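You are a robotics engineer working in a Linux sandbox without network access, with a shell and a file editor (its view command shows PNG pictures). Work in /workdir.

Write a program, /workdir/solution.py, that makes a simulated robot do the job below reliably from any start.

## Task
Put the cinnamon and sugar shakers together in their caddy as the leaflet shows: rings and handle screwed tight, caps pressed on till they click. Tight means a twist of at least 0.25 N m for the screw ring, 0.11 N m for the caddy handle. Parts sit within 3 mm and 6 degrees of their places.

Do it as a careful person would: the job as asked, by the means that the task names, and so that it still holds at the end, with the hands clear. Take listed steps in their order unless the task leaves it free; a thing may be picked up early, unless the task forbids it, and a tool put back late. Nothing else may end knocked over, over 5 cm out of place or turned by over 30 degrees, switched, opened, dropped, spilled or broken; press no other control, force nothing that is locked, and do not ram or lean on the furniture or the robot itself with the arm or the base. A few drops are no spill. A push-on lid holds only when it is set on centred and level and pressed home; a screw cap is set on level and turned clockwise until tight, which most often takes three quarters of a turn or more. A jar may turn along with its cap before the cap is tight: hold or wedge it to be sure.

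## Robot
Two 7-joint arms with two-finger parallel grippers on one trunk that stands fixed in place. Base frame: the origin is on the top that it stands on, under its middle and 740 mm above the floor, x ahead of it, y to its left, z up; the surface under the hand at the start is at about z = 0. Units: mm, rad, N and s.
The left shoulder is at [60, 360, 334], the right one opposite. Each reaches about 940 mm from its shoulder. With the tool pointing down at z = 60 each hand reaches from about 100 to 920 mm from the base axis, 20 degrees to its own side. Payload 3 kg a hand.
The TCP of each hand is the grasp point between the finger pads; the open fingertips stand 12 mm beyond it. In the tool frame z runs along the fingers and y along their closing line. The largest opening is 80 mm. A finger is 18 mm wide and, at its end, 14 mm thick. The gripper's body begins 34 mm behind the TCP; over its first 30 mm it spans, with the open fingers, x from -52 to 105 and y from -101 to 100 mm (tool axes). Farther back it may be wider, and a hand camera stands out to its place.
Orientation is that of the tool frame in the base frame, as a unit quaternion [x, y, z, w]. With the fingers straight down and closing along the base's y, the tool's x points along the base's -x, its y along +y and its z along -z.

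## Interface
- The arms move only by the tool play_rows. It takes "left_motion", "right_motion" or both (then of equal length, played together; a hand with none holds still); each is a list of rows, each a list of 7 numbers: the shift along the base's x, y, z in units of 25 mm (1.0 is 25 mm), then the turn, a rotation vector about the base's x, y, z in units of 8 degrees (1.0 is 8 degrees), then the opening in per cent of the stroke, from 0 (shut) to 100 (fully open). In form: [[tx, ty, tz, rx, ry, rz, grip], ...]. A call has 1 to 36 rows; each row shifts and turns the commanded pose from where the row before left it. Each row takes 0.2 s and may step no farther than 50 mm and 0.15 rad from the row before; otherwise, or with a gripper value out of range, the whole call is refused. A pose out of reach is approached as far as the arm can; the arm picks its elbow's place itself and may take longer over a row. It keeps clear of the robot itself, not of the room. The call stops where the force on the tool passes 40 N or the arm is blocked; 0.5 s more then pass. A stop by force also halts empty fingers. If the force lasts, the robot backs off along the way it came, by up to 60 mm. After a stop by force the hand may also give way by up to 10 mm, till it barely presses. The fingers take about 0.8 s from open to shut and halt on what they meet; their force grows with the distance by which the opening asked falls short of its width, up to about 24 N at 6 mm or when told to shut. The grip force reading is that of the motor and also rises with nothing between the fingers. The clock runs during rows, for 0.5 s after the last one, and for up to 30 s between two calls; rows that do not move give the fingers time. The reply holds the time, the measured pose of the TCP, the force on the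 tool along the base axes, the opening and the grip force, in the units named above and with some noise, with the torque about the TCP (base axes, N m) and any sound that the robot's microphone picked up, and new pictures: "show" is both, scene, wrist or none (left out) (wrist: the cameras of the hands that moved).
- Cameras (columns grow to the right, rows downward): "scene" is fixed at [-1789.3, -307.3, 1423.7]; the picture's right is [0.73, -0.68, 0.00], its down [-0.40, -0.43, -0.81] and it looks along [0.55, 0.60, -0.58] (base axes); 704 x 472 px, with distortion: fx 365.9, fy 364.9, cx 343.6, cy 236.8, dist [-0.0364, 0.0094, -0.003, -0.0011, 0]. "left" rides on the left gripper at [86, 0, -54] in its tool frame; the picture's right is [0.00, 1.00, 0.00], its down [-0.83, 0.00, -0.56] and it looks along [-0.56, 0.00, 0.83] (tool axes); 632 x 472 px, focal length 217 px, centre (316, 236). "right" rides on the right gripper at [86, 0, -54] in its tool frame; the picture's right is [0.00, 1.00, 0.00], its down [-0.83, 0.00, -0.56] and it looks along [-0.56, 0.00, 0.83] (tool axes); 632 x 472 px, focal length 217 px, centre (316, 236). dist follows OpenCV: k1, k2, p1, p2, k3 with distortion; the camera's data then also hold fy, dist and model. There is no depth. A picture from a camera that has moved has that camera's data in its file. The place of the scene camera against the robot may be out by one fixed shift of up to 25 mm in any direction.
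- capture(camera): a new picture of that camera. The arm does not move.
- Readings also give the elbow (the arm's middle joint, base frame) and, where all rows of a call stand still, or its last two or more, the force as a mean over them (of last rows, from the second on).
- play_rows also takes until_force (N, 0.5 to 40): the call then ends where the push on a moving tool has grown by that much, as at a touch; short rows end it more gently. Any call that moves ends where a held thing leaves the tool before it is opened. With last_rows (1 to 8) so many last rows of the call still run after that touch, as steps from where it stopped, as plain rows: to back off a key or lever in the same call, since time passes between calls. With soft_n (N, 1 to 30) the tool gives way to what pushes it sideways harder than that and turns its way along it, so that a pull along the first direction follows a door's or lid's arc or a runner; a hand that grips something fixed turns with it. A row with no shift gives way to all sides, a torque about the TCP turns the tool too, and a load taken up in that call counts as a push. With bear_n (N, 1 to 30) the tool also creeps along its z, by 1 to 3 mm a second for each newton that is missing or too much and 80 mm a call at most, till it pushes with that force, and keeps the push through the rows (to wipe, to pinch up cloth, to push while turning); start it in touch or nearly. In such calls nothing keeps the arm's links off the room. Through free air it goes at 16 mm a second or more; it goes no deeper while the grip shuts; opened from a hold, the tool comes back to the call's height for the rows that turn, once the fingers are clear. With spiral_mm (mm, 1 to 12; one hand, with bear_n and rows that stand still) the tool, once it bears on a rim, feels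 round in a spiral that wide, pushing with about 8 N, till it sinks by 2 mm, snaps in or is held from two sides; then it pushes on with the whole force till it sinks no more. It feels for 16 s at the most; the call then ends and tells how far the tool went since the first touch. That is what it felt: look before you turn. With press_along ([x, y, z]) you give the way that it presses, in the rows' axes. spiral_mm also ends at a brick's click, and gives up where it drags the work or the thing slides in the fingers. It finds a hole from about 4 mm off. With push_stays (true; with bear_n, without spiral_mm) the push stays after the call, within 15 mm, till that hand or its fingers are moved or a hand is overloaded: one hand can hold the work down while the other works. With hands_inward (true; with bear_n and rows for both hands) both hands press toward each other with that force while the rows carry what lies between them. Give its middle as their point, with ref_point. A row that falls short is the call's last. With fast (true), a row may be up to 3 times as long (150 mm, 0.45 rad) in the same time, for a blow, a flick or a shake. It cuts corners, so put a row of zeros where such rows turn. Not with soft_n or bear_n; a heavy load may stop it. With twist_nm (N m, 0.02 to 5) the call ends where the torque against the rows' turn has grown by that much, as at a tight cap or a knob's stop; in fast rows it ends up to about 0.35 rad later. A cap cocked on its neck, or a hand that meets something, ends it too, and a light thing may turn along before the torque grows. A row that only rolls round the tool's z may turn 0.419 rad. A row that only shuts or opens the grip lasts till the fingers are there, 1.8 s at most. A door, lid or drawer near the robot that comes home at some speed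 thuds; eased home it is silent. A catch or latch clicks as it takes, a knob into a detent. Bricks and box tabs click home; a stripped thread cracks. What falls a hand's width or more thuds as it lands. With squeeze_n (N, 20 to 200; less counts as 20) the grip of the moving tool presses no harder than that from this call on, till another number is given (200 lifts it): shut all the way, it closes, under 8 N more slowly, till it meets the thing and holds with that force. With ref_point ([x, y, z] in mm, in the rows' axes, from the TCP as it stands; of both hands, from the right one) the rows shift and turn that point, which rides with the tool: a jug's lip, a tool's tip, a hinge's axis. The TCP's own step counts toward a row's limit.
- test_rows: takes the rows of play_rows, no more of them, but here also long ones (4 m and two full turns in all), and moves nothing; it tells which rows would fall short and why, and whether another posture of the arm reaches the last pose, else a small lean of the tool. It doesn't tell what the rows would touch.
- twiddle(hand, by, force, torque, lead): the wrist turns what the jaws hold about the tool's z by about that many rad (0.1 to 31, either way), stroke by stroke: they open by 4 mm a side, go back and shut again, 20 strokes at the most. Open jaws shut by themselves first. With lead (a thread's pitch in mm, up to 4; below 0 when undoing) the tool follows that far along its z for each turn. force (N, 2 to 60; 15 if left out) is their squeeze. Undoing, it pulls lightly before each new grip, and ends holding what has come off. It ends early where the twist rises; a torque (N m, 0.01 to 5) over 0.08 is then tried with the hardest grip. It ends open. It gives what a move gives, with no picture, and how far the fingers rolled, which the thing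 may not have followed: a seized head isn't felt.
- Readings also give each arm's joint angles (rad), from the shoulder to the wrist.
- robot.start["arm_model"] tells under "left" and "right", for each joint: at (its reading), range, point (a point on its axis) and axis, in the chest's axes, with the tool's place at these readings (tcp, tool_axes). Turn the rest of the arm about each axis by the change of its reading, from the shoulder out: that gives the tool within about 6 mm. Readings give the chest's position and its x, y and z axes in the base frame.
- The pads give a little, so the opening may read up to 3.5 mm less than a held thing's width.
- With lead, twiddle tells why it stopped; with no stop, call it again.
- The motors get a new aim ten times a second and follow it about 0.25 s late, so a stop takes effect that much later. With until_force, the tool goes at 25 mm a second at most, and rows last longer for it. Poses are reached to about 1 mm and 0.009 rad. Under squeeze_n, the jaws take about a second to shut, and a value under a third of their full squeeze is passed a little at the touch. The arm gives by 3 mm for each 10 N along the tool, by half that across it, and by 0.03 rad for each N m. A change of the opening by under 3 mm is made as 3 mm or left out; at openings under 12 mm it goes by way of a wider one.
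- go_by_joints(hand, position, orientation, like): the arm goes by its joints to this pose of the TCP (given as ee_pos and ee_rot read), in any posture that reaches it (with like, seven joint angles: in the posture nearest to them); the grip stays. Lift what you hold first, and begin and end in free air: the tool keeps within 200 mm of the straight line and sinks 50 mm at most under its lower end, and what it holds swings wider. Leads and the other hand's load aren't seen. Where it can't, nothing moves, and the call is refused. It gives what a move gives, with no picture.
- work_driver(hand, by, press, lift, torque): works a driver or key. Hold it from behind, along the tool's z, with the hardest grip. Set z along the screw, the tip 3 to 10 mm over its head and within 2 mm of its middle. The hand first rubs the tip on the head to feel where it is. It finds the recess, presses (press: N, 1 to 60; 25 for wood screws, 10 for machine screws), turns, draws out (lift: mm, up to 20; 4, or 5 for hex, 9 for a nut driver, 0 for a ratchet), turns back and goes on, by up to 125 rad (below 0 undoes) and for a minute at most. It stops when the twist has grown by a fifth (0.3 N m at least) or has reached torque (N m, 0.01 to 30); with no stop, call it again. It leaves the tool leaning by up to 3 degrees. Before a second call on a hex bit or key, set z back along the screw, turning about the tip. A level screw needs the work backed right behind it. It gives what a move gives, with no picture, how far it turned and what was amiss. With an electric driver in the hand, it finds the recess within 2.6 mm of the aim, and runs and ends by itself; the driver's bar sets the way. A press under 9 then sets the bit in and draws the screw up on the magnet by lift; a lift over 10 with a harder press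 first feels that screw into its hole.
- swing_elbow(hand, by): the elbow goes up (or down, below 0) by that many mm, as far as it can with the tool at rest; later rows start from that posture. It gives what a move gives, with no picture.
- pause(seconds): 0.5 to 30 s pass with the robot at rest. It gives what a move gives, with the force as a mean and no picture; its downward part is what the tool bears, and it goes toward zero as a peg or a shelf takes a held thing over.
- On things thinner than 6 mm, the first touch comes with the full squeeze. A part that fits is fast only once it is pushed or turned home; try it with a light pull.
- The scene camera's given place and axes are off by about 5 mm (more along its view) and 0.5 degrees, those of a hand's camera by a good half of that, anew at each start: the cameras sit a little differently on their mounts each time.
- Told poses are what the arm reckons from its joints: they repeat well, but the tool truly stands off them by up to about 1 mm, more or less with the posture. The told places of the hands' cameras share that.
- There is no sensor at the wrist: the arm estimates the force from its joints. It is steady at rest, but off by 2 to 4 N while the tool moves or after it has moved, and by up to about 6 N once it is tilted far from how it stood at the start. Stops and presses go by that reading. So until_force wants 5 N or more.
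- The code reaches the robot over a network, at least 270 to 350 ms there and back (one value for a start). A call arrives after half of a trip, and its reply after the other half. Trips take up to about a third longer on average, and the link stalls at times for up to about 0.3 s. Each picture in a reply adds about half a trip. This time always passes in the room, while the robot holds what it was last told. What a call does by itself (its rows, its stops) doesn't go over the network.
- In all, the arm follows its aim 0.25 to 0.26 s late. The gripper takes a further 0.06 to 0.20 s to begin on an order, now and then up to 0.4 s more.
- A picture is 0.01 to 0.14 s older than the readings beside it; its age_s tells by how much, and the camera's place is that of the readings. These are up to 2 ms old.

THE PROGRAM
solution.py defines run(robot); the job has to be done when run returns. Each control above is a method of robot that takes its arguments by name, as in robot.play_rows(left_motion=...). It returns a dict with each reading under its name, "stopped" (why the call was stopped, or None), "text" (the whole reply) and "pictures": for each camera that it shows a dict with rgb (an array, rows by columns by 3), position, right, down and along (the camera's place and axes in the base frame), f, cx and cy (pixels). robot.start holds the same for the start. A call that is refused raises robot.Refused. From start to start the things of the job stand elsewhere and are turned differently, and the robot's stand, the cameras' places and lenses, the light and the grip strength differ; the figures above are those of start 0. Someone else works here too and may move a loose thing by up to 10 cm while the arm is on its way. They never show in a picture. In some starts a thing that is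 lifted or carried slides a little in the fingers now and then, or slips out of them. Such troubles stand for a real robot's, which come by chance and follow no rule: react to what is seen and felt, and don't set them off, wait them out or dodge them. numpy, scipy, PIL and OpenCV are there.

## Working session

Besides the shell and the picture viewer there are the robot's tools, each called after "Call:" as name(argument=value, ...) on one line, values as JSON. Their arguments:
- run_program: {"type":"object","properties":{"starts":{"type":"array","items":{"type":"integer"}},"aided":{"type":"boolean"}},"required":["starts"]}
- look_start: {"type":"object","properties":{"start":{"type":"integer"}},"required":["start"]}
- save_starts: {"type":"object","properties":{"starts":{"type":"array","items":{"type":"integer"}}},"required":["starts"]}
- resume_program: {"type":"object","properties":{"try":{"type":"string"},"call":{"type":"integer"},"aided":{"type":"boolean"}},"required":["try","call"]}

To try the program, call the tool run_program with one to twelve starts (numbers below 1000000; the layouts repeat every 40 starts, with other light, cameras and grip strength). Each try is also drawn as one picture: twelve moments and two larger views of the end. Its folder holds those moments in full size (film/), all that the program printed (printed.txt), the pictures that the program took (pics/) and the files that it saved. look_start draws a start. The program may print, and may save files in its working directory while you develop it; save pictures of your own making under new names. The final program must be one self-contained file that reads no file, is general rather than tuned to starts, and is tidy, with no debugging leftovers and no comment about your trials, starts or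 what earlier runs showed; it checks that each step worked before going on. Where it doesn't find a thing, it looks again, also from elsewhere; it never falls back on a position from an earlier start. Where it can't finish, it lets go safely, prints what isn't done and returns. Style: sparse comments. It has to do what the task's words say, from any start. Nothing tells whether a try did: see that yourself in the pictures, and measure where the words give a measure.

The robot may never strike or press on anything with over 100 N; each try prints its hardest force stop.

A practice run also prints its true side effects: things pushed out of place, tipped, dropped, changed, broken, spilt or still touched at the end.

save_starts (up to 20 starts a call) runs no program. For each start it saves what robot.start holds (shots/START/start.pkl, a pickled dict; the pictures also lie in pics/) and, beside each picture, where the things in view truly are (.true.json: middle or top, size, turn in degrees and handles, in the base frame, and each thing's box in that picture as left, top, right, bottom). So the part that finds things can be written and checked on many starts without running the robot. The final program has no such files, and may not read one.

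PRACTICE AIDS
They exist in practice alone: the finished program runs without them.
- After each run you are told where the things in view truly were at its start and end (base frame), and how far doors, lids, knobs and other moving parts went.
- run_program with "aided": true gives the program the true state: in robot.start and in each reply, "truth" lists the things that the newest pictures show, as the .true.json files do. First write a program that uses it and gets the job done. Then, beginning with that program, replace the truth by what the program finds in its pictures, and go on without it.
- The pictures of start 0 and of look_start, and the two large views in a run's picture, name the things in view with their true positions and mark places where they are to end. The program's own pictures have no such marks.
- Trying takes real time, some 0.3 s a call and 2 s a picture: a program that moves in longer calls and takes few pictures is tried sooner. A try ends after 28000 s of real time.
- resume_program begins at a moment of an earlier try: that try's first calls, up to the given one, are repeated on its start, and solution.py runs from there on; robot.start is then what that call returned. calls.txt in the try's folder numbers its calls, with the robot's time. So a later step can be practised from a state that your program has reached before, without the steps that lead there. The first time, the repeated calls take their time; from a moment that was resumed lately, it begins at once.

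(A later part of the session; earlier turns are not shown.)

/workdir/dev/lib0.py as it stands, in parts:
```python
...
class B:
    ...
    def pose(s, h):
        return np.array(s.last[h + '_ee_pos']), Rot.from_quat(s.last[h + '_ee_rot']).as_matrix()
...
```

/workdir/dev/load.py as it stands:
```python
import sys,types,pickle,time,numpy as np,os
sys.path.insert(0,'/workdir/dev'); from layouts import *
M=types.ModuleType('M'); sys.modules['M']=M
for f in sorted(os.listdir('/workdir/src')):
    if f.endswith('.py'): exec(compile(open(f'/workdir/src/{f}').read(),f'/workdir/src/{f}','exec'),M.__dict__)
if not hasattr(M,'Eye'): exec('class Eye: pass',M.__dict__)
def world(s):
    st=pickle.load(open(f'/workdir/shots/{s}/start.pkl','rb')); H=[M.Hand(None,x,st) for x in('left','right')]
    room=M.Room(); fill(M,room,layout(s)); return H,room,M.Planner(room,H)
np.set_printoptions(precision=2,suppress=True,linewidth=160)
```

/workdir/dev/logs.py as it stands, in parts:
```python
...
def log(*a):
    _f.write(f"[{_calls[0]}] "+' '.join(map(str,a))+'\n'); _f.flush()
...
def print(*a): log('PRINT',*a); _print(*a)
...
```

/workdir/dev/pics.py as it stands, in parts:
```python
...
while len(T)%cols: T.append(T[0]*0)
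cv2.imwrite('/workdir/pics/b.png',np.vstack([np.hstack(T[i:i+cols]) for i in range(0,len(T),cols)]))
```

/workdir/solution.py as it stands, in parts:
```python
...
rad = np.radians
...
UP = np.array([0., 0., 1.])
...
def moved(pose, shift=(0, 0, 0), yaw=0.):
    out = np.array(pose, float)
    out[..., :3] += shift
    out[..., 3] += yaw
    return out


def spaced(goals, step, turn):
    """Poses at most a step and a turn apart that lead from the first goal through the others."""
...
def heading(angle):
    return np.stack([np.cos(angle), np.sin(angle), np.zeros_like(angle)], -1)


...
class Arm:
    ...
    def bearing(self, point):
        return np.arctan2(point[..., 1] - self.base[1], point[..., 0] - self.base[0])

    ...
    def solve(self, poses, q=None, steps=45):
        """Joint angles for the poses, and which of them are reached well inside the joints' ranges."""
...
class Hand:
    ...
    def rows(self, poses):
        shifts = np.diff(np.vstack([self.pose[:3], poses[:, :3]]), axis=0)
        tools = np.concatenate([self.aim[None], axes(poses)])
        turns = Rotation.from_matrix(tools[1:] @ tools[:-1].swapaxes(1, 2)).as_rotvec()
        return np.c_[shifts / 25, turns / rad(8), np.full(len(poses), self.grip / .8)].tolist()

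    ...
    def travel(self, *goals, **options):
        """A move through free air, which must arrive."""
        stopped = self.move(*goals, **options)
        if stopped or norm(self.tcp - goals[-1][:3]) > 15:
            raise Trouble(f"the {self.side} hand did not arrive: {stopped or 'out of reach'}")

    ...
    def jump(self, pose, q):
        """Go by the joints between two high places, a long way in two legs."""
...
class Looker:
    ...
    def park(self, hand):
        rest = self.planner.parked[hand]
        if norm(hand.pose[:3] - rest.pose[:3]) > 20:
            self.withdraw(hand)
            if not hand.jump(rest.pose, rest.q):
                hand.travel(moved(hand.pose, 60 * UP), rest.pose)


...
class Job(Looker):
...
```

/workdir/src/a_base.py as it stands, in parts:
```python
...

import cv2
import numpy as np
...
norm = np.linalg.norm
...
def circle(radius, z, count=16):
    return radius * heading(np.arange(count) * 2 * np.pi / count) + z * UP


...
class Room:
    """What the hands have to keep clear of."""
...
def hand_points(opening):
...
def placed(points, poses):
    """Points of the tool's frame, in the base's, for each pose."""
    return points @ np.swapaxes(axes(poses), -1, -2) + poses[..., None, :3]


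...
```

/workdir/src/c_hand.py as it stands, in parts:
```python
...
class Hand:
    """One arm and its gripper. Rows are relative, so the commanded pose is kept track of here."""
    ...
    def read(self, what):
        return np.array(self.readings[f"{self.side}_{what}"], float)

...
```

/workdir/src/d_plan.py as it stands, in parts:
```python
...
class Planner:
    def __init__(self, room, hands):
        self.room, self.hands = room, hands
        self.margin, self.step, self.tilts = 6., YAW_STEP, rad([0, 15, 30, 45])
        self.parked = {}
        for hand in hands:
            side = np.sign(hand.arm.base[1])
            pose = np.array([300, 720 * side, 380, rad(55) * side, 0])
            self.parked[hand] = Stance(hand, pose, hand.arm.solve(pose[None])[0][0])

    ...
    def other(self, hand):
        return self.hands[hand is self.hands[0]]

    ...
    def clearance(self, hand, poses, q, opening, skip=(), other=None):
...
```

Call:
run_program(starts=[3,17,5,6], aided=true)

```text
start 3: the program ran to its end; ended at 983 s after 444 calls; force stops 0; side effects: none; picture: runs/027_start3/film.png
truly, at the start (base frame, mm): shaker caddy middle [323.0, -133.0, 19.0], turned -96.0 degrees; cinnamon shaker middle [241.0, -382.0, 41.0], turned 21.0 degrees; gold sieve middle [314.0, 44.0, 12.0], turned -63.0 degrees; sugar shaker middle [506.0, 127.0, 41.0], turned -11.0 degrees; silver sieve middle [334.0, -378.0, 12.0], turned -164.0 degrees; screw ring middle [216.0, -227.0, 7.0], turned -114.0 degrees; brown cap middle [230.0, -112.0, 8.0], turned 114.0 degrees; screw ring middle [141.0, 18.0, 7.0], turned -88.0 degrees; white cap middle [131.0, 237.0, 8.0], turned -106.0 degrees; caddy handle middle [323.0, 127.0, 77.0],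 turned 96.0 degrees; leaflet middle [592.0, -202.0, 133.0], turned -83.0 degrees; handle holder middle [323.0, 127.0, 15.0], turned -84.0 degrees; candied cherry middle [373.0, -596.0, 14.0], turned 20.0 degrees; candied cherry middle [317.0, -599.0, 14.0], turned -1.0 degrees
truly, at the end (base frame, mm): shaker caddy middle [341.0, -138.0, 19.0], turned -118.0 degrees; cinnamon shaker middle [361.0, -99.0, 49.0], turned 145.0 degrees; sugar shaker middle [321.0, -177.0, 49.0], turned 94.0 degrees; screw ring middle [361.0, -99.0, 86.0], turned -116.0 degrees; brown cap middle [362.0, -99.0, 103.0], turned 95.0 degrees; screw ring middle [321.0, -177.0, 86.0], turned -99.0 degrees; white cap middle [321.0, -177.0, 103.0], turned -66.0 degrees; caddy handle middle [341.0, -138.0, 98.0], turned 58.0 degrees; candied fig middle [257.0, -661.0, 18.0], turned -15.0 degrees; candied pumpkin strip middle [319.0, -662.0, 11.0], turned 9.0 degrees; candied orange middle [374.0, -663.0, 12.0], turned -15.0 degrees; candied cherry middle [317.0, -599.0, 14.0], turned -1.0 degrees; fruit dish middle [317.0, -630.0, 6.0], turned -90.0 degrees; candied orange middle [261.0, -597.0, 12.0], turned 18.0 degrees; candied cherry middle [373.0, -596.0, 14.0], turned 20.0 degrees
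Trying again with the sugar shaker: it slipped out of the fingers

start 17: the program ran to its end; ended at 856 s after 427 calls; force stops 1, the hardest at 40 N; side effects: duo handle is still touched; picture: runs/027_start17/film.png
truly, at the start (base frame, mm): shaker caddy middle [198.0, -136.0, 19.0], turned 21.0 degrees; cinnamon shaker middle [286.0, 75.0, 41.0], turned -8.0 degrees; gold sieve middle [295.0, 199.0, 12.0], turned -50.0 degrees; sugar shaker middle [347.0, 344.0, 41.0], turned -102.0 degrees; silver sieve middle [199.0, 26.0, 12.0], turned -179.0 degrees; screw ring middle [360.0, -87.0, 7.0], turned 96.0 degrees; brown cap middle [365.0, -166.0, 8.0], turned 172.0 degrees; screw ring middle [21.0, 160.0, 7.0], turned 7.0 degrees; white cap middle [108.0, 194.0, 8.0], turned 81.0 degrees; caddy handle middle [207.0, 375.0, 77.0], turned 81.0 degrees; leaflet middle [529.0, -56.0, 133.0], turned -93.0 degrees; candied cherry middle [323.0, -446.0, 14.0], turned 20.0 degrees; candied cherry middle [267.0, -449.0, 14.0], turned -1.0 degrees; candied orange middle [324.0, -513.0, 12.0], turned -15.0 degrees; fruit dish middle [267.0, -480.0, 6.0], turned -90.0 degrees; candied pumpkin strip middle [269.0, -512.0, 11.0], turned 9.0 degrees
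truly, at the end (base frame, mm): shaker caddy middle [340.0, 61.0, 19.0], turned 79.0 degrees; cinnamon shaker middle [331.0, 18.0, 49.0], turned 163.0 degrees; sugar shaker middle [346.0, 97.0, 54.0], turned 63.0 degrees; silver sieve middle [342.0, 87.0, 99.0], turned -18.0 degrees; screw ring middle [331.0, 18.0, 86.0], turned 93.0 degrees; brown cap middle [331.0, 18.0, 103.0], turned 164.0 degrees; screw ring middle [343.0, 89.0, 90.0], turned -97.0 degrees; white cap middle [341.0, 85.0, 106.0], turned 121.0 degrees; caddy handle middle [344.0, 58.0, 163.0], turned 144.0 degrees; leaflet middle [529.0, -56.0, 133.0], turned -93.0 degrees; handle holder middle [207.0, 375.0, 15.0], turned -99.0 degrees
Trying again with the handle: the right hand did not arrive: stopped in row 11 (right hand): the force on the tool passed its limit at 40 N (the readings are from after the stop); the commanded pose is now the measured one
Not finished: still holding
 line 892, in recover
    raise Trouble("still holding")
<run_path>.Trouble: still holding

During handling of the above exception, another exception occurred:

Traceback (most recent call last):
  File "solution.py", line 1199, in run
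    try: _run(_Spy(robot))
         ~~~~^^^^^^^^^^^^^
  File "solution.py", line 1086, in run
    job.recover()
    ~~~~~~~~~~~^^
  File "solution.py", line 1190, in f
    log(name.upper(),*[d(x) for x in a],*[d(x) for x in k.values()]); return g(self,*a,**k)
                                                                             ~^^^^^^^^^^^^^
  File "solution.py", line 892, in recover
    raise Trouble("still holding")
<run_path>.Trouble: still holding

start 5: the program ran to its end; ended at 398 s after 238 calls; force stops 0; side effects: none; picture: runs/027_start5/film.png
truly, at the start (base frame, mm): shaker caddy middle [290.0, 52.0, 19.0], turned -83.0 degrees; cinnamon shaker middle [300.0, -209.0, 41.0], turned 123.0 degrees; gold sieve middle [229.0, 274.0, 12.0], turned -83.0 degrees; sugar shaker middle [427.0, 210.0, 41.0], turned 152.0 degrees; screw ring middle [407.0, -267.0, 7.0], turned -76.0 degrees; brown cap middle [388.0, 79.0, 8.0], turned 27.0 degrees; screw ring middle [208.0, -119.0, 7.0], turned 63.0 degrees; white cap middle [200.0, 1.0, 8.0], turned -170.0 degrees; leaflet middle [581.0, 30.0, 133.0], turned -92.0 degrees; handle holder middle [321.0, 200.0, 15.0], turned -93.0 degrees
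truly, at the end (base frame, mm): shaker caddy middle [360.0, -60.0, 19.0], turned -100.0 degrees; cinnamon shaker middle [368.0, -16.0, 49.0], turned 140.0 degrees; gold sieve middle [229.0, 274.0, 12.0], turned -83.0 degrees; sugar shaker middle [352.0, -104.0, 49.0], turned 117.0 degrees; screw ring middle [407.0, -267.0, 7.0], turned -76.0 degrees; brown cap middle [388.0, 79.0, 8.0], turned 27.0 degrees; screw ring middle [208.0, -119.0, 7.0], turned 63.0 degrees; white cap middle [200.0, 1.0, 8.0], turned -170.0 degrees; candied fig middle [257.0, -561.0, 18.0], turned -15.0 degrees; candied pumpkin strip middle [319.0, -562.0, 11.0], turned 9.0 degrees; candied orange middle [374.0, -563.0, 12.0], turned -15.0 degrees; fruit dish middle [317.0, -530.0, 6.0], turned -90.0 degrees; candied cherry middle [317.0, -498.0, 14.0], turned -1.0 degrees; candied orange middle [261.0, -497.0, 12.0], turned 18.0 degrees; candied cherry middle [373.0, -495.0, 14.0], turned 20.0 degrees; leaflet middle [623.0, -780.0, 133.0], turned -90.0 degrees
Not finished: the gold sieve could not be brought to its place

start 6: the program ran to its end; ended at 573 s after 334 calls; force stops 0; side effects: none; picture: runs/027_start6/film.png
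truly, at the start (base frame, mm): shaker caddy middle [180.0, -34.0, 19.0], turned 33.0 degrees; cinnamon shaker middle [427.0, -235.0, 41.0], turned 163.0 degrees; gold sieve middle [294.0, -154.0, 12.0], turned 87.0 degrees; sugar shaker middle [325.0, 108.0, 41.0], turned 72.0 degrees; silver sieve middle [211.0, -171.0, 12.0], turned 48.0 degrees; screw ring middle [140.0, -252.0, 7.0], turned 0.0 degrees; brown cap middle [232.0, -246.0, 8.0], turned -7.0 degrees; screw ring middle [432.0, 141.0, 7.0], turned -17.0 degrees; white cap middle [423.0, 241.0, 8.0], turned -157.0 degrees; caddy handle middle [373.0, 334.0, 77.0], turned 113.0 degrees; leaflet middle [598.0, -55.0, 133.0], turned -92.0 degrees; candied cherry middle [373.0, -495.0, 14.0], turned 20.0 degrees; candied orange middle [374.0, -563.0, 12.0], turned -15.0 degrees; fruit dish middle [317.0, -530.0, 6.0], turned -90.0 degrees; candied pumpkin strip middle [319.0, -562.0, 11.0], turned 9.0 degrees; candied fig middle [257.0, -561.0, 18.0], turned -15.0 degrees
truly, at the end (base frame, mm): shaker caddy middle [375.0, -38.0, 19.0], turned 73.0 degrees; cinnamon shaker middle [362.0, -80.0, 49.0], turned 160.0 degrees; gold sieve middle [362.0, -80.0, 96.0], turned 97.0 degrees; sugar shaker middle [388.0, 5.0, 49.0], turned 61.0 degrees; silver sieve middle [388.0, 5.0, 96.0], turned 76.0 degrees; screw ring middle [140.0, -252.0, 7.0], turned 0.0 degrees; brown cap middle [211.0, -30.0, 8.0], turned -2.0 degrees; white cap middle [423.0, 241.0, 8.0], turned -157.0 degrees; caddy handle middle [373.0, 334.0, 77.0], turned 113.0 degrees; candied fig middle [257.0, -561.0, 18.0], turned -15.0 degrees; candied pumpkin strip middle [319.0, -562.0, 11.0], turned 9.0 degrees; candied orange middle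 [374.0, -563.0, 12.0], turned -15.0 degrees; fruit dish middle [317.0, -530.0, 6.0], turned -90.0 degrees; candied cherry middle [317.0, -498.0, 14.0], turned -1.0 degrees; candied cherry middle [373.0, -495.0, 14.0], turned 20.0 degrees; leaflet middle [623.0, -780.0, 133.0], turned -90.0 degrees
Not finished: the first ring could not be brought to its place
```

```bash
cd /workdir; cat > dev/lg.sh <<'E'
#!/bin/bash
# lg.sh RUN from to : compact log
awk -v a=${2:-0} -v b=${3:-9999} '{n=substr($1,2)+0} n>=a && n<=b' /workdir/runs/$1/log.txt | sed -e 's/stopped in row \([0-9]*\) ([a-z]* hand): the /r\1 /' -e 's/; the commanded.*\[/ [/' -e 's/force on the tool changed by as much as was asked/touch/' -e 's/  */ /g' | cut -c1-${4:-170}
E
chmod +x dev/lg.sh; dev/lg.sh 027_start3 70 135 | grep -v TAKE_STANCE; echo ......; dev/lg.sh 027_start3 200 999 400 | grep -v -e TAKE_STANCE -e GRASP -e DELIVER -e spot -e inspect
```

```text
[71] inspect caddy slide [-0.5 0. 0.2] tilt 0 
[73] play_rows left [339.4, -140.4, 23.9] [0.4, -0.8, -2.1] r11 touch []
[76] spot caddy ([340.0, -140.0, 19.0], [0.0, 38.0], 0)
[76] BRING cinnamon shaker caddy
[77] REFUSED go_by_joints it found no way there; nothing moved
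[78] REFUSED go_by_joints it found no way there; nothing moved
[82] GRASP cinnamon shaker left:[ 241. -382. 64.] y29 t30
[83] spot cinnamon shaker ([241.0, -382.0, 41.0], [0.0, 82.0], 0)
[86] DELIVER cinnamon shaker caddy [347.81 -95.68 8. ] left:[348. -96. 72.] y-13 t30 
[89] inspect cinnamon shaker slide [-0.4 -0. -0.1] tilt 1 
[91] play_rows left [347.4, -95.5, 71.8] [1.8, -0.6, 0.4] r20 touch []
[94] spot cinnamon shaker ([348.0, -95.0, 49.0], [8.0, 90.0], 0)
[94] BRING sugar shaker caddy
[99] GRASP sugar shaker left:[506. 127. 60.] y-28 t0
[100] spot sugar shaker ([506.0, 127.0, 41.0], [0.0, 82.0], 0)
[103] DELIVER sugar shaker caddy [ 332.19 -184.32 8. ] left:[ 332. -184. 68.] y-63 t0 
[105] play_rows left [506.4, 126.4, 106.0] [-0.1, -0.3, -1.4] r1 held thing left the tool []
[105] PRINT Trying again with the sugar shaker: it slipped out of the fingers
[105] RECOVER
[108] MOVED sugar shaker [506.02 126.77 0. ] -> [522.0, 128.0, 41.0] 0
[108] spot sugar shaker ([522.0, 128.0, 41.0], [0.0, 82.0], 0)
[113] GRASP sugar shaker left:[522. 128. 60.] y-42 t0
[114] spot sugar shaker ([522.0, 128.0, 41.0], [0.0, 82.0], 0)
[117] DELIVER sugar shaker caddy [ 332.19 -184.32 8. ] left:[ 332. -184. 68.] y-78 t0 
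[120] inspect sugar shaker slide [0.3 0. 0.2] tilt 0 
[122] play_rows left [332.1, -184.1, 68.1] [1.3, 0.9, 0.5] r21 touch []
[125] spot sugar shaker ([332.0, -184.0, 49.0], [8.0, 90.0], 0)
[125] BRING gold sieve cinnamon shaker
[130] GRASP gold sieve left:[314. 44. 21.] y-51 t0
[131] spot gold sieve ([314.0, 44.0, 12.0], [0.0, 23.0], 0)
[134] DELIVER gold sieve cinnamon shaker [348. -96. 84.] left:[348. -96. 105.] y-58 t0 
......
[203] stroke 120.0 [ 0.05 0.03 -0.04] [ 0.53 0.44 0.45 2.24 -0.38 0.53 -1.56]
[207] stroke 120.0 [ 0.07 -0.19 0.06] [ 0.51 0.45 0.46 2.24 -0.4 0.53 -1.57]
[209] BRING second ring silver sieve
[223] play_rows left [332.4, -185.0, 104.7] [-0.7, -0.2, -0.1] r20 touch []
[224] play_rows left [332.3, -184.9, 104.3] [-0.6, -0.4, -0.2] r4 touch []
[225] play_rows left [333.9, -183.4, 98.7] [-0.5, 0.7, 0.9] stopped in row 3 (left hand): it sank and bears again, or is held from two sides []
[225] SPIRAL ["left joints allow a turn about the tool's z of: [3.142, -3.665]", 'the left tool went since the first touch: [1.4, 1.5, -5.6]', 'stopped in row 3 (left hand): it sank and bears again, or is held from two sides; the commanded pose is now the measured one']
[228] RUN_DOWN second ring
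[239] stroke 90.0 [-0.07 0.01 0.11] [ 0.77 0.56 0.34 2. -0.3 0.63 -1.11]
[243] stroke 90.0 [-0.01 -0.16 0.02] [ 0.76 0.56 0.35 1.99 -0.31 0.64 -1.11]
[247] stroke 90.0 [ 0.04 -0.03 0. ] [ 0.75 0.56 0.36 1.99 -0.32 0.64 -1.1 ]
[251] stroke 90.0 [0.11 0.05 0.06] [ 0.74 0.57 0.36 2. -0.33 0.63 -1.1 ]
[255] stroke 90.0 [ 0. -0.03 0.15] [ 0.74 0.57 0.37 2. -0.33 0.63 -1.1 ]
[259] stroke 90.0 [0.11 0.05 0.13] [ 0.74 0.57 0.37 2. -0.34 0.62 -1.09]
[263] stroke 90.0 [-0.23 0.11 0.07] [ 0.73 0.58 0.37 1.99 -0.35 0.62 -1.08]
[267] stroke 90.0 [-0.08 -0.11 0.05] [ 0.72 0.58 0.39 1.99 -0.35 0.63 -1.09]
[269] TIGHTEN first ring
[286] play_rows left [349.4, -95.9, 95.9] [2.1, -0.9, -1.5] r4 torque grew by the amount asked []
[286] turn 1.9 [0.01 0.13] True
[287] more [0.16 0.38]
[288] more [0.41 0.69]
[289] more [0.53 0.8 ]
[290] released [0.55 0.68]
[296] TIGHTEN second ring
[313] play_rows right [332.5, -182.4, 97.0] [1.7, -0.4, -0.4] r4 torque grew by the amount asked []
[313] turn 2.8 [ 0.01 -0.07] True
[314] more [0.22 0.18]
[315] more [0.55 0.44]
[316] more [0.64 0.53]
[317] released [0.5 0.53]
[323] BRING brown cap first ring
[337] play_rows left [349.4, -96.4, 111.2] [0.3, -0.4, 2.3] r16 touch []
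[340] PRESS brown cap
[348] play_rows left [349.7, -96.9, 124.4] [-0.2, -0.5, 1.3] r9 touch []
[349] press [349.7 -97.3 124.1] [-0.4 1.1 12.3] False
[350] play_rows left [349.8, -97.4, 122.9] [-1.5, 3.3, 18.0] ['heard: snap']
[350] press [349.8 -97.4 122.9] [-1.5 3.3 18. ] True
[353] BRING white cap second ring
[357] REFUSED go_by_joints it found no way there; nothing moved
[357] REFUSED go_by_joints it found no way there; nothing moved
[358] REFUSED go_by_joints it found no way there; nothing moved
[358] REFUSED go_by_joints it found no way there; nothing moved
[359] REFUSED go_by_joints it found no way there; nothing moved
[361] TEST right hand would fall short: row 1, 2, 3 (row 1: the arm would meet the other arm; short by 115.0 mm and 0.0 rad; no clear posture reaches the last pose from here; it does with the tool turned by [0.157, 0.209, 0.0] rad about the base axes)
[377] play_rows left [332.8, -182.2, 113.0] [0.2, -2.0, 0.1] r16 touch []
[380] PRESS white cap
[388] play_rows left [332.5, -183.2, 124.4] [0.6, -1.1, 1.1] r7 touch []
[389] press [ 332.8 -183.7 124. ] [-0.7 0.8 12. ] False
[390] press [ 333.3 -184.5 123.9] [-1.5 3.3 18.1] False
[391] play_rows left [333.6, -184.9, 123.0] [-2.7, 4.5, 22.5] ['heard: snap']
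[391] press [ 333.6 -184.9 123. ] [-2.7 4.5 22.5] True
[394] BRING handle caddy
[411] play_rows right [341.6, -139.7, 161.3] [1.2, -1.2, 2.4] r12 touch []
[414] SCREW_HANDLE handle
[424] before [ 341.7 -139.3 160.7] [ 1.05 0.31 0.01 2.13 -0.01 0.7 -0.79]
[425] twiddle [ 340.8 -139.1 157.6] [ 0.07 0.59 1.03 2.09 -0.69 0.85 -3.49] 43.9 ['fingers rolled: 18.85', 'strokes: 7']
[425] before [ 340.8 -139.1 157.6] [ 0.07 0.59 1.03 2.09 -0.69 0.85 -3.49]
[426] twiddle left [340.3, -138.8, 155.9] [0.7, -1.1, 1.0] the twist at the wrist rose to the torque asked for []
[426] twiddle [ 340.3 -138.8 155.9] [ 0.5 0.38 0.56 2.13 -0.29 0.71 -0.73] 43.9 ['fingers rolled: 6.353', 'strokes: 5', 'stopped: the twist at the wrist rose to the torque asked for']
[428] grip [ 0.43 0.02 -0.07] [-1.3 3.2 12.7]
[429] play_rows left [340.4, -138.9, 155.9] [-0.6, -0.4, 1.7] r7 torque grew by the amount asked []
[429] turn [ 0.26 -0.04 -0.1 ] [-0.6 -0.4 1.7] r7 torque grew by the amount asked; the commanded pose is now the measured one
[430] more [ 0.22 -0.07 0.32]
[431] more [ 0.17 -0.05 0.28]
[432] open [ 0.2 -0.06 0.12]
[434] MOVED cinnamon shaker [349. -97. 8.] -> [361.0, -99.0, 49.0] 0
[434] MOVED gold sieve [349. -97. 84.] -> [362.0, -99.0, 95.0] 0
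[434] MOVED sugar shaker [ 333. -183. 8.] -> [321.0, -177.0, 49.0] 0
[434] MOVED silver sieve [ 333. -183. 84.] -> [321.0, -177.0, 95.0] 0
[434] MOVED first ring [349. -97. 79.] -> [361.0, -99.0, 86.0] 0
[434] MOVED brown cap [349. -97. 95.] -> [362.0, -99.0, 103.0] 0
[434] MOVED second ring [ 333. -183. 79.] -> [321.0, -177.0, 86.0] 0
[434] MOVED white cap [ 333. -183. 95.] -> [321.0, -177.0, 103.0] 0
[437] cpu 21.558395089
```

```bash
cd /workdir && dev/lg.sh 027_start17 50 999 | grep -v -e TAKE_STANCE -e GRASP -e "slide.*tilt 0 $" -e stroke -e touch | sed -n '1,200p' | awk 'NR<14 || /TIGHTEN/{f=1} f' | tail -62
```

```text
[222] spot first ring ([331.0, 17.0, 86.0], [79.0, 93.0], 0)
[222] BRING second ring silver sieve
[228] spot second ring ([21.0, 160.0, 7.0], [0.0, 15.0], 0)
[231] DELIVER second ring silver sieve [347. 105. 83.] right:[347. 105. 99.] y228 t15 
[239] spot second ring ([348.0, 105.0, 91.0], [83.0, 98.0], 0)
[239] RUN_DOWN second ring
[244] spot second ring ([348.0, 105.0, 91.0], [83.0, 98.0], 0)
[280] spot second ring ([347.0, 105.0, 86.0], [79.0, 93.0], 0)
[280] TIGHTEN first ring
[297] play_rows right [331.1, 18.7, 95.5] [2.1, -2.3, 1.3] r6 torque grew by the amount asked []
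[297] turn 4.3 [-0.16 -0.16] True
[298] more [0.08 0.08]
[299] more [0.41 0.32]
[300] more [0.47 0.64]
[301] more [0.78 0.54]
[302] released [0.68 0.48]
[308] TIGHTEN second ring
[314] TEST right hand would fall short: row 1, 2, 3 (row 1: the arm would meet the other arm; short by 115.0 mm and 0.0 rad; another posture of the arm reaches the last p
[327] play_rows left [346.7, 105.1, 96.0] [-0.3, -0.1, 0.1] r4 torque grew by the amount asked []
[327] turn 2.5 [-0.16 0. ] True
[328] more [0.08 0.26]
[329] more [0.23 0.34]
[330] more [0.23 0.38]
[331] more [0.4 0.51]
[332] more [0.38 0.21]
[333] more [0.35 0.4 ]
[334] more [0.45 0.48]
[335] more [0.53 0.7 ]
[336] released [0.68 0.65]
[342] BRING brown cap first ring
[351] spot brown cap ([365.0, -166.0, 8.0], [0.0, 16.0], 0)
[354] DELIVER brown cap first ring [331. 19. 96.] left:[331. 19. 110.] y-36 t0 
[363] spot brown cap ([331.0, 18.0, 104.0], [96.0, 112.0], 0)
[363] PRESS brown cap
[368] spot brown cap ([331.0, 18.0, 104.0], [96.0, 112.0], 0)
[372] press [331.6 17.2 124. ] [-2.1 0. 15.2] False
[373] play_rows left [332.0, 16.8, 122.6] [-4.1, 2.0, 21.5] ['heard: snap']
[373] press [332. 16.8 122.6] [-4.1 2. 21.5] True
[376] spot brown cap ([331.0, 18.0, 103.0], [95.0, 111.0], 0)
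[376] BRING white cap second ring
[380] REFUSED go_by_joints it found no way there; nothing moved
[382] TEST right hand would fall short: row 3 (row 3: the arm would meet the robot's body; short by 55.0 mm and 0.0 rad; no clear posture reaches the last pose from here;
[382] REFUSED go_by_joints it found no way there; nothing moved
[383] REFUSED go_by_joints it found no way there; nothing moved
[388] spot white cap ([108.0, 194.0, 8.0], [0.0, 16.0], 0)
[391] DELIVER white cap second ring [347. 105. 96.] right:[347. 105. 113.] y13 t30 
[399] spot white cap ([347.0, 105.0, 104.0], [96.0, 112.0], 0)
[399] PRESS white cap
[404] spot white cap ([347.0, 105.0, 104.0], [96.0, 112.0], 0)
[408] play_rows right [347.3, 106.2, 123.1] [-0.3, -1.6, 12.0] ['heard: snap']
[408] press [347.3 106.2 123.1] [-0.3 -1.6 12. ] True
[411] spot white cap ([348.0, 105.0, 103.0], [95.0, 111.0], 0)
[411] BRING handle caddy
[417] spot handle ([207.0, 375.0, 77.0], [5.0, 148.0], 0)
[420] DELIVER handle caddy [340. 61. 30.] right:[340. 61. 161.] y41 t45 
[424] play_rows right [341.7, 61.6, 206.7] [2.3, -2.6, 4.9] r11 force on the tool passed its limit at 40 N (the readings are from after th []
[424] PRINT Trying again with the handle: the right hand did not arrive: r11 force on the tool passed its limit at 40 N (the readings are from after the stop); the comman
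[424] RECOVER
[424] PRINT Not finished: still holding
[424] RECOVER
[424] Traceback (most recent call last):
[424] cpu 34.157885796
```

```bash
cd /workdir && dev/lg.sh 027_start5 115 175 230| uniq | head -30; echo; dev/lg.sh 027_start6 200 999 230 | uniq | head -40
```

```text
[118] REFUSED go_by_joints it found no way there; nothing moved
[118] TAKE_STANCE right:[229. 274. 21.] y165 t0 
[118] REFUSED go_by_joints it found no way there; nothing moved
[119] REFUSED go_by_joints it found no way there; nothing moved
[119] TAKE_STANCE right:[229. 274. 21.] y0 t15 
[121] TEST right hand would fall short: row 1, 2, 3 (row 1: the arm would meet the other arm; short by 108.0 mm and 0.0 rad; another posture of the arm reaches the last pose)
[121] TAKE_STANCE right:[229. 274. 21.] y180 t0 
[121] REFUSED go_by_joints it found no way there; nothing moved
[122] REFUSED go_by_joints it found no way there; nothing moved
[122] TAKE_STANCE right:[229. 274. 21.] y-15 t15 
[124] TEST right hand would fall short: row 1, 2, 3 (row 1: the arm would meet the other arm; short by 122.0 mm and 0.0 rad; no clear posture reaches the last pose from here; it does with the tool turned by [-0.122, 0.227, 0.052] 
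[124] TAKE_STANCE right:[229. 274. 21.] y195 t0 
[124] REFUSED go_by_joints it found no way there; nothing moved
[125] REFUSED go_by_joints it found no way there; nothing moved
[125] TAKE_STANCE right:[229. 274. 21.] y15 t0 
[125] REFUSED go_by_joints it found no way there; nothing moved
[126] REFUSED go_by_joints it found no way there; nothing moved
[126] TAKE_STANCE right:[229. 274. 21.] y-45 t15 
[128] TEST right hand would fall short: row 1, 2, 3 (row 1: the arm would meet the other arm; short by 119.0 mm and 0.0 rad; another posture of the arm reaches the last pose)
[128] TAKE_STANCE right:[229. 274. 21.] y-30 t15 
[128] REFUSED go_by_joints it found no way there; nothing moved
[129] REFUSED go_by_joints it found no way there; nothing moved
[129] TAKE_STANCE right:[229. 274. 21.] y100 t0 
[129] REFUSED go_by_joints it found no way there; nothing moved
[130] REFUSED go_by_joints it found no way there; nothing moved
[130] TAKE_STANCE right:[229. 274. 21.] y10 t8 
[132] TEST right hand would fall short: row 1, 2, 3 (row 1: the arm would meet the other arm; short by 113.0 mm and 0.0 rad; another posture of the arm reaches the last pose)
[132] TAKE_STANCE right:[229. 274. 21.] y5 t8 
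[132] REFUSED go_by_joints it found no way there; nothing moved
[133] REFUSED go_by_joints it found no way there; nothing moved

[200] TEST left hand would fall short: row 1, 2, 3 (row 1: the arm would meet the other arm; short by 107.0 mm and 0.0 rad; no clear posture reaches the last pose from here; it does with the tool turned by [-0.227, 0.052, 0.122] r
[200] TAKE_STANCE left:[ 140. -252. 17.] y37 t45 
[202] TEST left hand would fall short: row 1, 2, 3 (row 1: the arm would meet the other arm; short by 78.0 mm and 0.0 rad; no clear posture reaches the last pose from here; it does with the tool turned by [-0.209, 0.07, 0.14] rad 
[202] TAKE_STANCE left:[ 140. -252. 17.] y17 t30 
[204] TEST left hand would fall short: row 3 (row 3: the arm would meet the robot's body; short by 52.0 mm and 0.0 rad; no clear posture reaches the last pose from here; it does with the tool turned by [-0.209, 0.122, 0.087] rad a
[204] SET_ASIDE brown cap 
[204] BRING brown cap [210. -30. 0.] 
[204] TAKE_STANCE left:[ 232. -246. 14.] y-44 t0 
[204] REFUSED go_by_joints it found no way there; nothing moved
[205] REFUSED go_by_joints it found no way there; nothing moved
[205] TAKE_STANCE left:[ 232. -246. 14.] y-59 t0 
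[205] REFUSED go_by_joints it found no way there; nothing moved
[206] REFUSED go_by_joints it found no way there; nothing moved
[206] TAKE_STANCE left:[ 232. -246. 14.] y-119 t0 
[210] GRASP brown cap left:[ 232. -246. 14.] y-119 t0
[211] spot brown cap ([232.0, -246.0, 8.0], [0.0, 16.0], 0)
[214] DELIVER brown cap [210. -30. 0.] left:[210. -30. 14.] y-114 t0 
[217] inspect brown cap slide [-0.4 0. 0. ] tilt 0 
[219] play_rows left [210.9, -30.0, 14.7] [1.2, -0.9, -0.5] r10 touch []
[222] spot brown cap ([211.0, -30.0, 8.0], [0.0, 16.0], 0)
[223] spot first ring ([140.0, -252.0, 7.0], [0.0, 15.0], 0)
[223] TAKE_STANCE left:[ 140. -252. 16.] y7 t15 
[226] TEST left hand would fall short: row 1, 2, 3 (row 1: the arm would meet the other arm; short by 130.0 mm and 0.0 rad; no clear posture reaches the last pose from here; it does with the tool turned by [-0.401, 0.314, 0.087] r
[226] TAKE_STANCE left:[ 140. -252. 17.] y7 t30 
[226] REFUSED go_by_joints it found no way there; nothing moved
[227] REFUSED go_by_joints it found no way there; nothing moved
[227] TAKE_STANCE left:[ 140. -252. 17.] y7 t45 
[227] REFUSED go_by_joints it found no way there; nothing moved
[228] REFUSED go_by_joints it found no way there; nothing moved
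[228] TAKE_STANCE left:[ 140. -252. 17.] y22 t45 
[230] TEST left hand would fall short: row 1, 2, 3 (row 1: the arm would meet the other arm; short by 87.0 mm and 0.0 rad; no clear posture reaches the last pose from here; it does with the tool turned by [-0.175, -0.07, 0.192] ra
[230] TAKE_STANCE left:[ 140. -252. 17.] y22 t30 
[232] TEST left hand would fall short: row 3 (row 3: the arm would meet the robot's body; short by 54.0 mm and 0.0 rad; no clear posture reaches the last pose from here; it does with the tool turned by [-0.436, 0.227, 0.175] rad a
[232] TAKE_STANCE left:[ 140. -252. 17.] y37 t45 
[234] TEST left hand would fall short: row 1, 2, 3 (row 1: the arm would meet the other arm; short by 77.0 mm and 0.0 rad; no clear posture reaches the last pose from here; it does with the tool turned by [-0.14, -0.105, 0.192] ra
[234] TAKE_STANCE right:[ 140. -252. 17.] y54 t45 
[239] TEST right hand would fall short: row 3 (row 3: the arm would meet the robot's body; short by 6.0 mm and 0.0 rad; no clear posture reaches the last pose from here; it does with the tool turned by [-0.227, 0.0, 0.14] rad abou
[239] TAKE_STANCE left:[ 140. -252. 17.] y-278 t30 
[244] TEST left hand would fall short: row 3 (row 3: the arm would meet the robot's body; short by 52.0 mm and 0.0 rad; no clear posture reaches the last pose from here; it does with the tool turned by [-0.524, 0.07, 0.0] rad abou
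[244] TAKE_STANCE left:[ 140. -252. 16.] y12 t15 
```

```bash
cd /workdir && sed -i 's/pose = np.array(\[300, 720 \* side, 380, rad(55) \* side, 0\])/pose = np.array([310, 890 * side, 420, rad(65) * side, 0])/' src/d_plan.py && cat > dev/x1.py <<'E'

def _exp(robot):
    job=Job(robot); rng=np.random.default_rng(0); out=[]
    for h in job.hands: h.travel(np.r_[h.pose[:2],380,h.pose[3:]])
    for h in job.hands: job.park(h); log(h.q)
    for h in job.hands:
        o=job.planner.other(h); sg=np.sign(h.arm.base[1])
        home=np.array([380,0,335,h.arm.bearing(np.array([380,0.])),0]); h.jump(home,h.arm.solve(home[None])[0][0])
        n=0
        while n<(260 if h.side=='left' else 140):
            tgt=[o.arm.base,o.arm.base,h.arm.base,np.zeros(3)][n%4]
            a=rng.uniform(-1.5,1.5); z=rng.choice([16,16,16,60,130,250]); tilt=rad(rng.choice([0,0,15,30,45]))
            p0=np.r_[tgt+(300 if n%4!=2 else 330)*heading(a)+z*UP,0,tilt]; p0[3]=h.arm.bearing(p0)-h.arm.sense*rng.uniform(rad(-215),rad(125))
            p1=moved(p0,-260*heading(a))
            pm=(p0+p1)/2
            if not h.arm.solve(np.array([p0,pm]))[1].all(): continue
            n+=1
            top=np.r_[p0[:2],300,p0[3:]]
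            poses=np.vstack([spaced([h.pose,top],400.,1.),p0,p1])
            r=robot.r.test_rows(**{h.side+'_motion':h.rows(poses)})
            out.append((h.side,(n-1)%4,p0,p1,len(poses),r['text']))
        job.park(h)
    pickle.dump((out,{k:v for k,v in robot.start.items() if k!='pictures'},[h.q for h in job.hands]),open('probe.pkl','wb'))
_run=_exp
E
cat src/*.py dev/aid.py dev/logs.py dev/x1.py > solution.py
```

```text
(no output)
```

Call:
run_program(starts=[6], aided=true)

```text
start 6: the program ran to its end; ended at 184 s after 413 calls; force stops 0; side effects: none; picture: runs/028_start6/film.png
truly, at the start (base frame, mm): shaker caddy middle [180.0, -34.0, 19.0], turned 33.0 degrees; cinnamon shaker middle [427.0, -235.0, 41.0], turned 163.0 degrees; gold sieve middle [294.0, -154.0, 12.0], turned 87.0 degrees; sugar shaker middle [325.0, 108.0, 41.0], turned 72.0 degrees; silver sieve middle [211.0, -171.0, 12.0], turned 48.0 degrees; screw ring middle [140.0, -252.0, 7.0], turned 0.0 degrees; brown cap middle [232.0, -246.0, 8.0], turned -7.0 degrees; screw ring middle [432.0, 141.0, 7.0], turned -17.0 degrees; white cap middle [423.0, 241.0, 8.0], turned -157.0 degrees; caddy handle middle [373.0, 334.0, 77.0], turned 113.0 degrees; leaflet middle [598.0, -55.0, 133.0], turned -92.0 degrees; candied cherry middle [373.0, -495.0, 14.0], turned 20.0 degrees; candied orange middle [374.0, -563.0, 12.0], turned -15.0 degrees; fruit dish middle [317.0, -530.0, 6.0], turned -90.0 degrees; candied pumpkin strip middle [319.0, -562.0, 11.0], turned 9.0 degrees; candied fig middle [257.0, -561.0, 18.0], turned -15.0 degrees
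truly, at the end (base frame, mm): shaker caddy middle [180.0, -34.0, 19.0], turned 33.0 degrees; cinnamon shaker middle [427.0, -235.0, 41.0], turned 163.0 degrees; gold sieve middle [294.0, -154.0, 12.0], turned 87.0 degrees; sugar shaker middle [325.0, 108.0, 41.0], turned 72.0 degrees; silver sieve middle [211.0, -171.0, 12.0], turned 48.0 degrees; screw ring middle [140.0, -252.0, 7.0], turned 0.0 degrees; brown cap middle [232.0, -246.0, 8.0], turned -7.0 degrees; screw ring middle [432.0, 141.0, 7.0], turned -17.0 degrees; white cap middle [423.0, 241.0, 8.0], turned -157.0 degrees; caddy handle middle [373.0, 334.0, 77.0], turned 113.0 degrees; fruit dish middle [317.0, -1030.0, 6.0], turned -90.0 degrees; candied orange middle [319.0, -1064.0, 12.0], turned 21.0 degrees
```

```bash
cd /workdir/dev && cat > t2.py <<'E'
from load import *
import re,collections
out,st,Q=pickle.load(open('/workdir/runs/028_start6/probe.pkl','rb'))
print(Q)
C=collections.Counter()
for side,k,p0,p1,n,txt in out:
    m=re.search(r'\(row (\d+): ([^;]*); short by ([\d.]+) mm and ([\d.]+)',txt)
    C[side,k,m and (int(m[1])==n,m[2])]+=1
for k in sorted(C,key=str): print(k,C[k])
print(out[0][-1])
E
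python3 t2.py
```

```text
[array([-0.98,  0.07, -0.16,  1.75,  0.01,  1.32, -0.  ]), array([-0.95,  0.08, -0.19,  1.74,  0.02,  1.32, -0.01])]
('left', 0, (False, "the arm would meet the robot's body")) 4
('left', 0, (False, 'the arm is stretched')) 1
('left', 0, (False, 'the arm would meet the other arm')) 5
('left', 0, (True, "the arm would meet the robot's body")) 32
('left', 0, (True, 'the arm would meet the other arm')) 23
('left', 1, (False, "the arm would meet the robot's body")) 5
('left', 1, (False, 'the arm would meet the other arm')) 4
('left', 1, (True, "the arm would meet the robot's body")) 34
('left', 1, (True, 'joint 1, 2 at its end (1 is at the shoulder)')) 1
('left', 1, (True, 'the arm would meet the other arm')) 21
('left', 2, (False, "the arm would meet the robot's body")) 2
('left', 2, (True, "the arm would meet the robot's body")) 53
('left', 2, (True, 'joint 4 at its end (1 is at the shoulder)')) 10
('left', 3, (False, "the arm would meet the robot's body")) 1
('left', 3, (False, 'joint 1 at its end (1 is at the shoulder)')) 1
('left', 3, (False, 'the arm would meet the other arm')) 21
('left', 3, (True, "the arm would meet the robot's body")) 32
('left', 3, None) 10
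('right', 0, (False, 'the arm would meet the other arm')) 1
('right', 0, (True, "the arm would meet the robot's body")) 19
('right', 0, (True, 'the arm would meet the other arm')) 15
('right', 1, (False, "the arm would meet the robot's body")) 3
('right', 1, (False, 'the arm would meet the other arm')) 1
('right', 1, (True, "the arm would meet the robot's body")) 19
('right', 1, (True, 'the arm would meet the other arm')) 12
('right', 2, (False, "the arm would meet the robot's body")) 1
('right', 2, (True, "the arm would meet the robot's body")) 30
('right', 2, (True, 'joint 4 at its end (1 is at the shoulder)')) 4
('right', 3, (False, "the arm would meet the robot's body")) 1
('right', 3, (False, 'the arm would meet the other arm')) 8
('right', 3, (True, "the arm would meet the robot's body")) 24
('right', 3, None) 2
left hand would fall short: row 6 (row 6: the arm would meet the robot's body; short by 163.0 mm and 0.0 rad; no clear posture reaches the last pose from here)
```

```bash
cd /workdir/dev && cat > t2.py <<'E'
from load import *
import re,collections
import matplotlib; matplotlib.use('Agg'); import matplotlib.pyplot as plt
out,st,Q=pickle.load(open('/workdir/runs/028_start6/probe.pkl','rb'))
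H={x:M.Hand(None,x,st) for x in('left','right')}; room=M.Room(); P=M.Planner(room,list(H.values()))
D=[]
for side,k,p0,p1,n,txt in out:
    m=re.search(r'\(row (\d+): ([^;]*); short by ([\d.]+) mm and ([\d.]+)',txt)
    if not m or int(m[1])!=n or 'meet' not in m[2]: continue
    s=float(m[3]); p=p1+(p0-p1)*s/260; h=H[side]
    q,ok=h.arm.solve(p[None]); pts=M.placed(M.hand_points(80.),p)
    tgt=[P.other(h).arm.base,P.other(h).arm.base,h.arm.base,np.zeros(3)][k]
    d=M.norm((pts-tgt)[:,:2],axis=1); i=d.argmin()
    D.append(dict(side=side,k=max(k,1),p=p,s=s,why=m[2],q=q[0],tgt=tgt,near=pts[i],d=d[i],clear=P.clearance(h,p[None],q,80.)[0],loc=M.hand_points(80.)[i]))
pickle.dump(D,open('probeD.pkl','wb'))
print(sorted(set(d['s'] for d in D))[:40])
fig,ax=plt.subplots(2,3,figsize=(16,10))
for d in D:
    c='r' if 'body' in d['why'] else 'b'; sg=1 if d['side']=='left' else -1
    ax[0,d['k']-1].plot(d['near'][0]-d['tgt'][0],sg*(d['near'][1]-d['tgt'][1]),c+{16:'.',60:'+',130:'x',250:'o'}[int(round(d['p'][2]))])
    ax[1,d['k']-1].plot(d['clear'],d['p'][2]+np.degrees(d['p'][4])/2,c+'.')
for a in ax[0]: a.set_aspect('equal'); a.grid()
for a in ax[1]: a.grid()
plt.tight_layout(); plt.savefig('/workdir/pics/b.png',dpi=80)
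E
python3 t2.py
```

```text
Traceback (most recent call last):
  File "/workdir/dev/t2.py", line 3, in <module>
    import matplotlib; matplotlib.use('Agg'); import matplotlib.pyplot as plt
    ^^^^^^^^^^^^^^^^^
ModuleNotFoundError: No module named 'matplotlib'
```

View /workdir/pics/b.png

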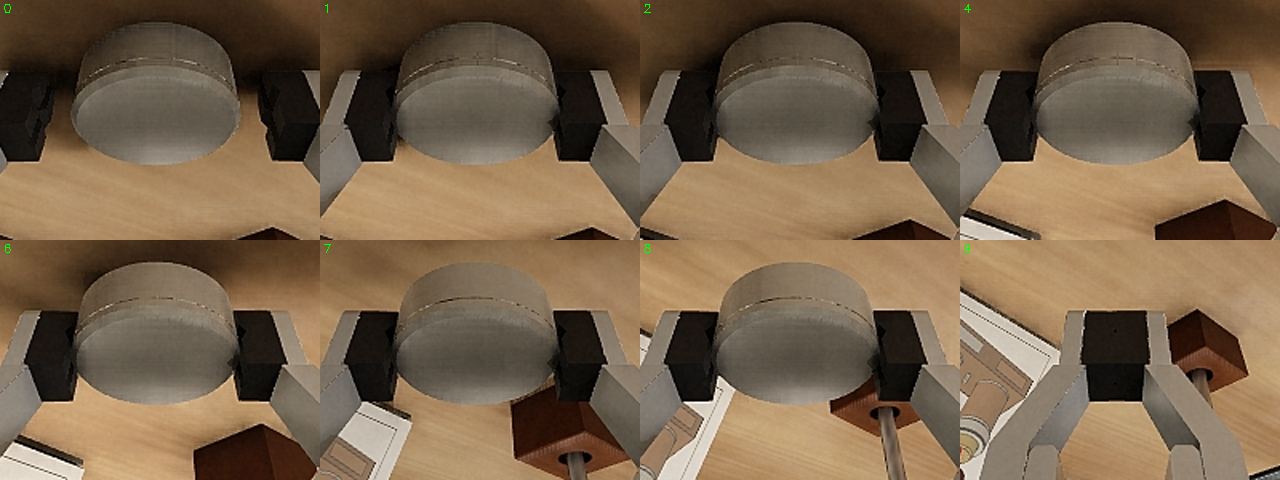

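```bash
cd /workdir/dev && python3 - <<'E'
s=open('t2.py').read()
s=s.replace("import matplotlib; matplotlib.use('Agg'); import matplotlib.pyplot as plt","import cv2")
s=s[:s.index("fig,ax")]+'''
im=np.full((800,1200,3),255,np.uint8)
for k in range(3):
    for r in (50,100,150): cv2.circle(im,(400*k+160,200),int(r*1.3),(200,200,200),1)
    for c in range(-40,100,20): cv2.line(im,(400*k+130+3*c,420),(400*k+130+3*c,790),(200,200,200) if c else (0,0,0),1)
for d in D:
    c=(0,0,255) if 'body' in d['why'] else (255,0,0); sg=1 if d['side']=='left' else -1; k=d['k']-1
    r={16:2,60:4,130:6,250:8}[int(round(d['p'][2]))]
    cv2.circle(im,(int(400*k+160+1.3*(d['near'][0]-d['tgt'][0])),int(200-1.3*sg*(d['near'][1]-d['tgt'][1]))),r,c,1)
    cv2.circle(im,(int(400*k+130+3*d['clear']),int(780-1.2*d['p'][2]-np.degrees(d['p'][4]))),2,c,1)
cv2.imwrite('/workdir/pics/b.png',im)
'''
open('t2.py','w').write(s)
E
python3 t2.py
```

```text
[4.0, 8.0, 9.0, 18.0, 19.0, 30.0, 31.0, 32.0, 33.0, 34.0, 37.0, 38.0, 41.0, 42.0, 43.0, 45.0, 46.0, 47.0, 50.0, 51.0, 53.0, 54.0, 55.0, 56.0, 57.0, 58.0, 61.0, 62.0, 64.0, 65.0, 66.0, 68.0, 69.0, 70.0, 72.0, 73.0, 74.0, 76.0, 77.0, 79.0]
```

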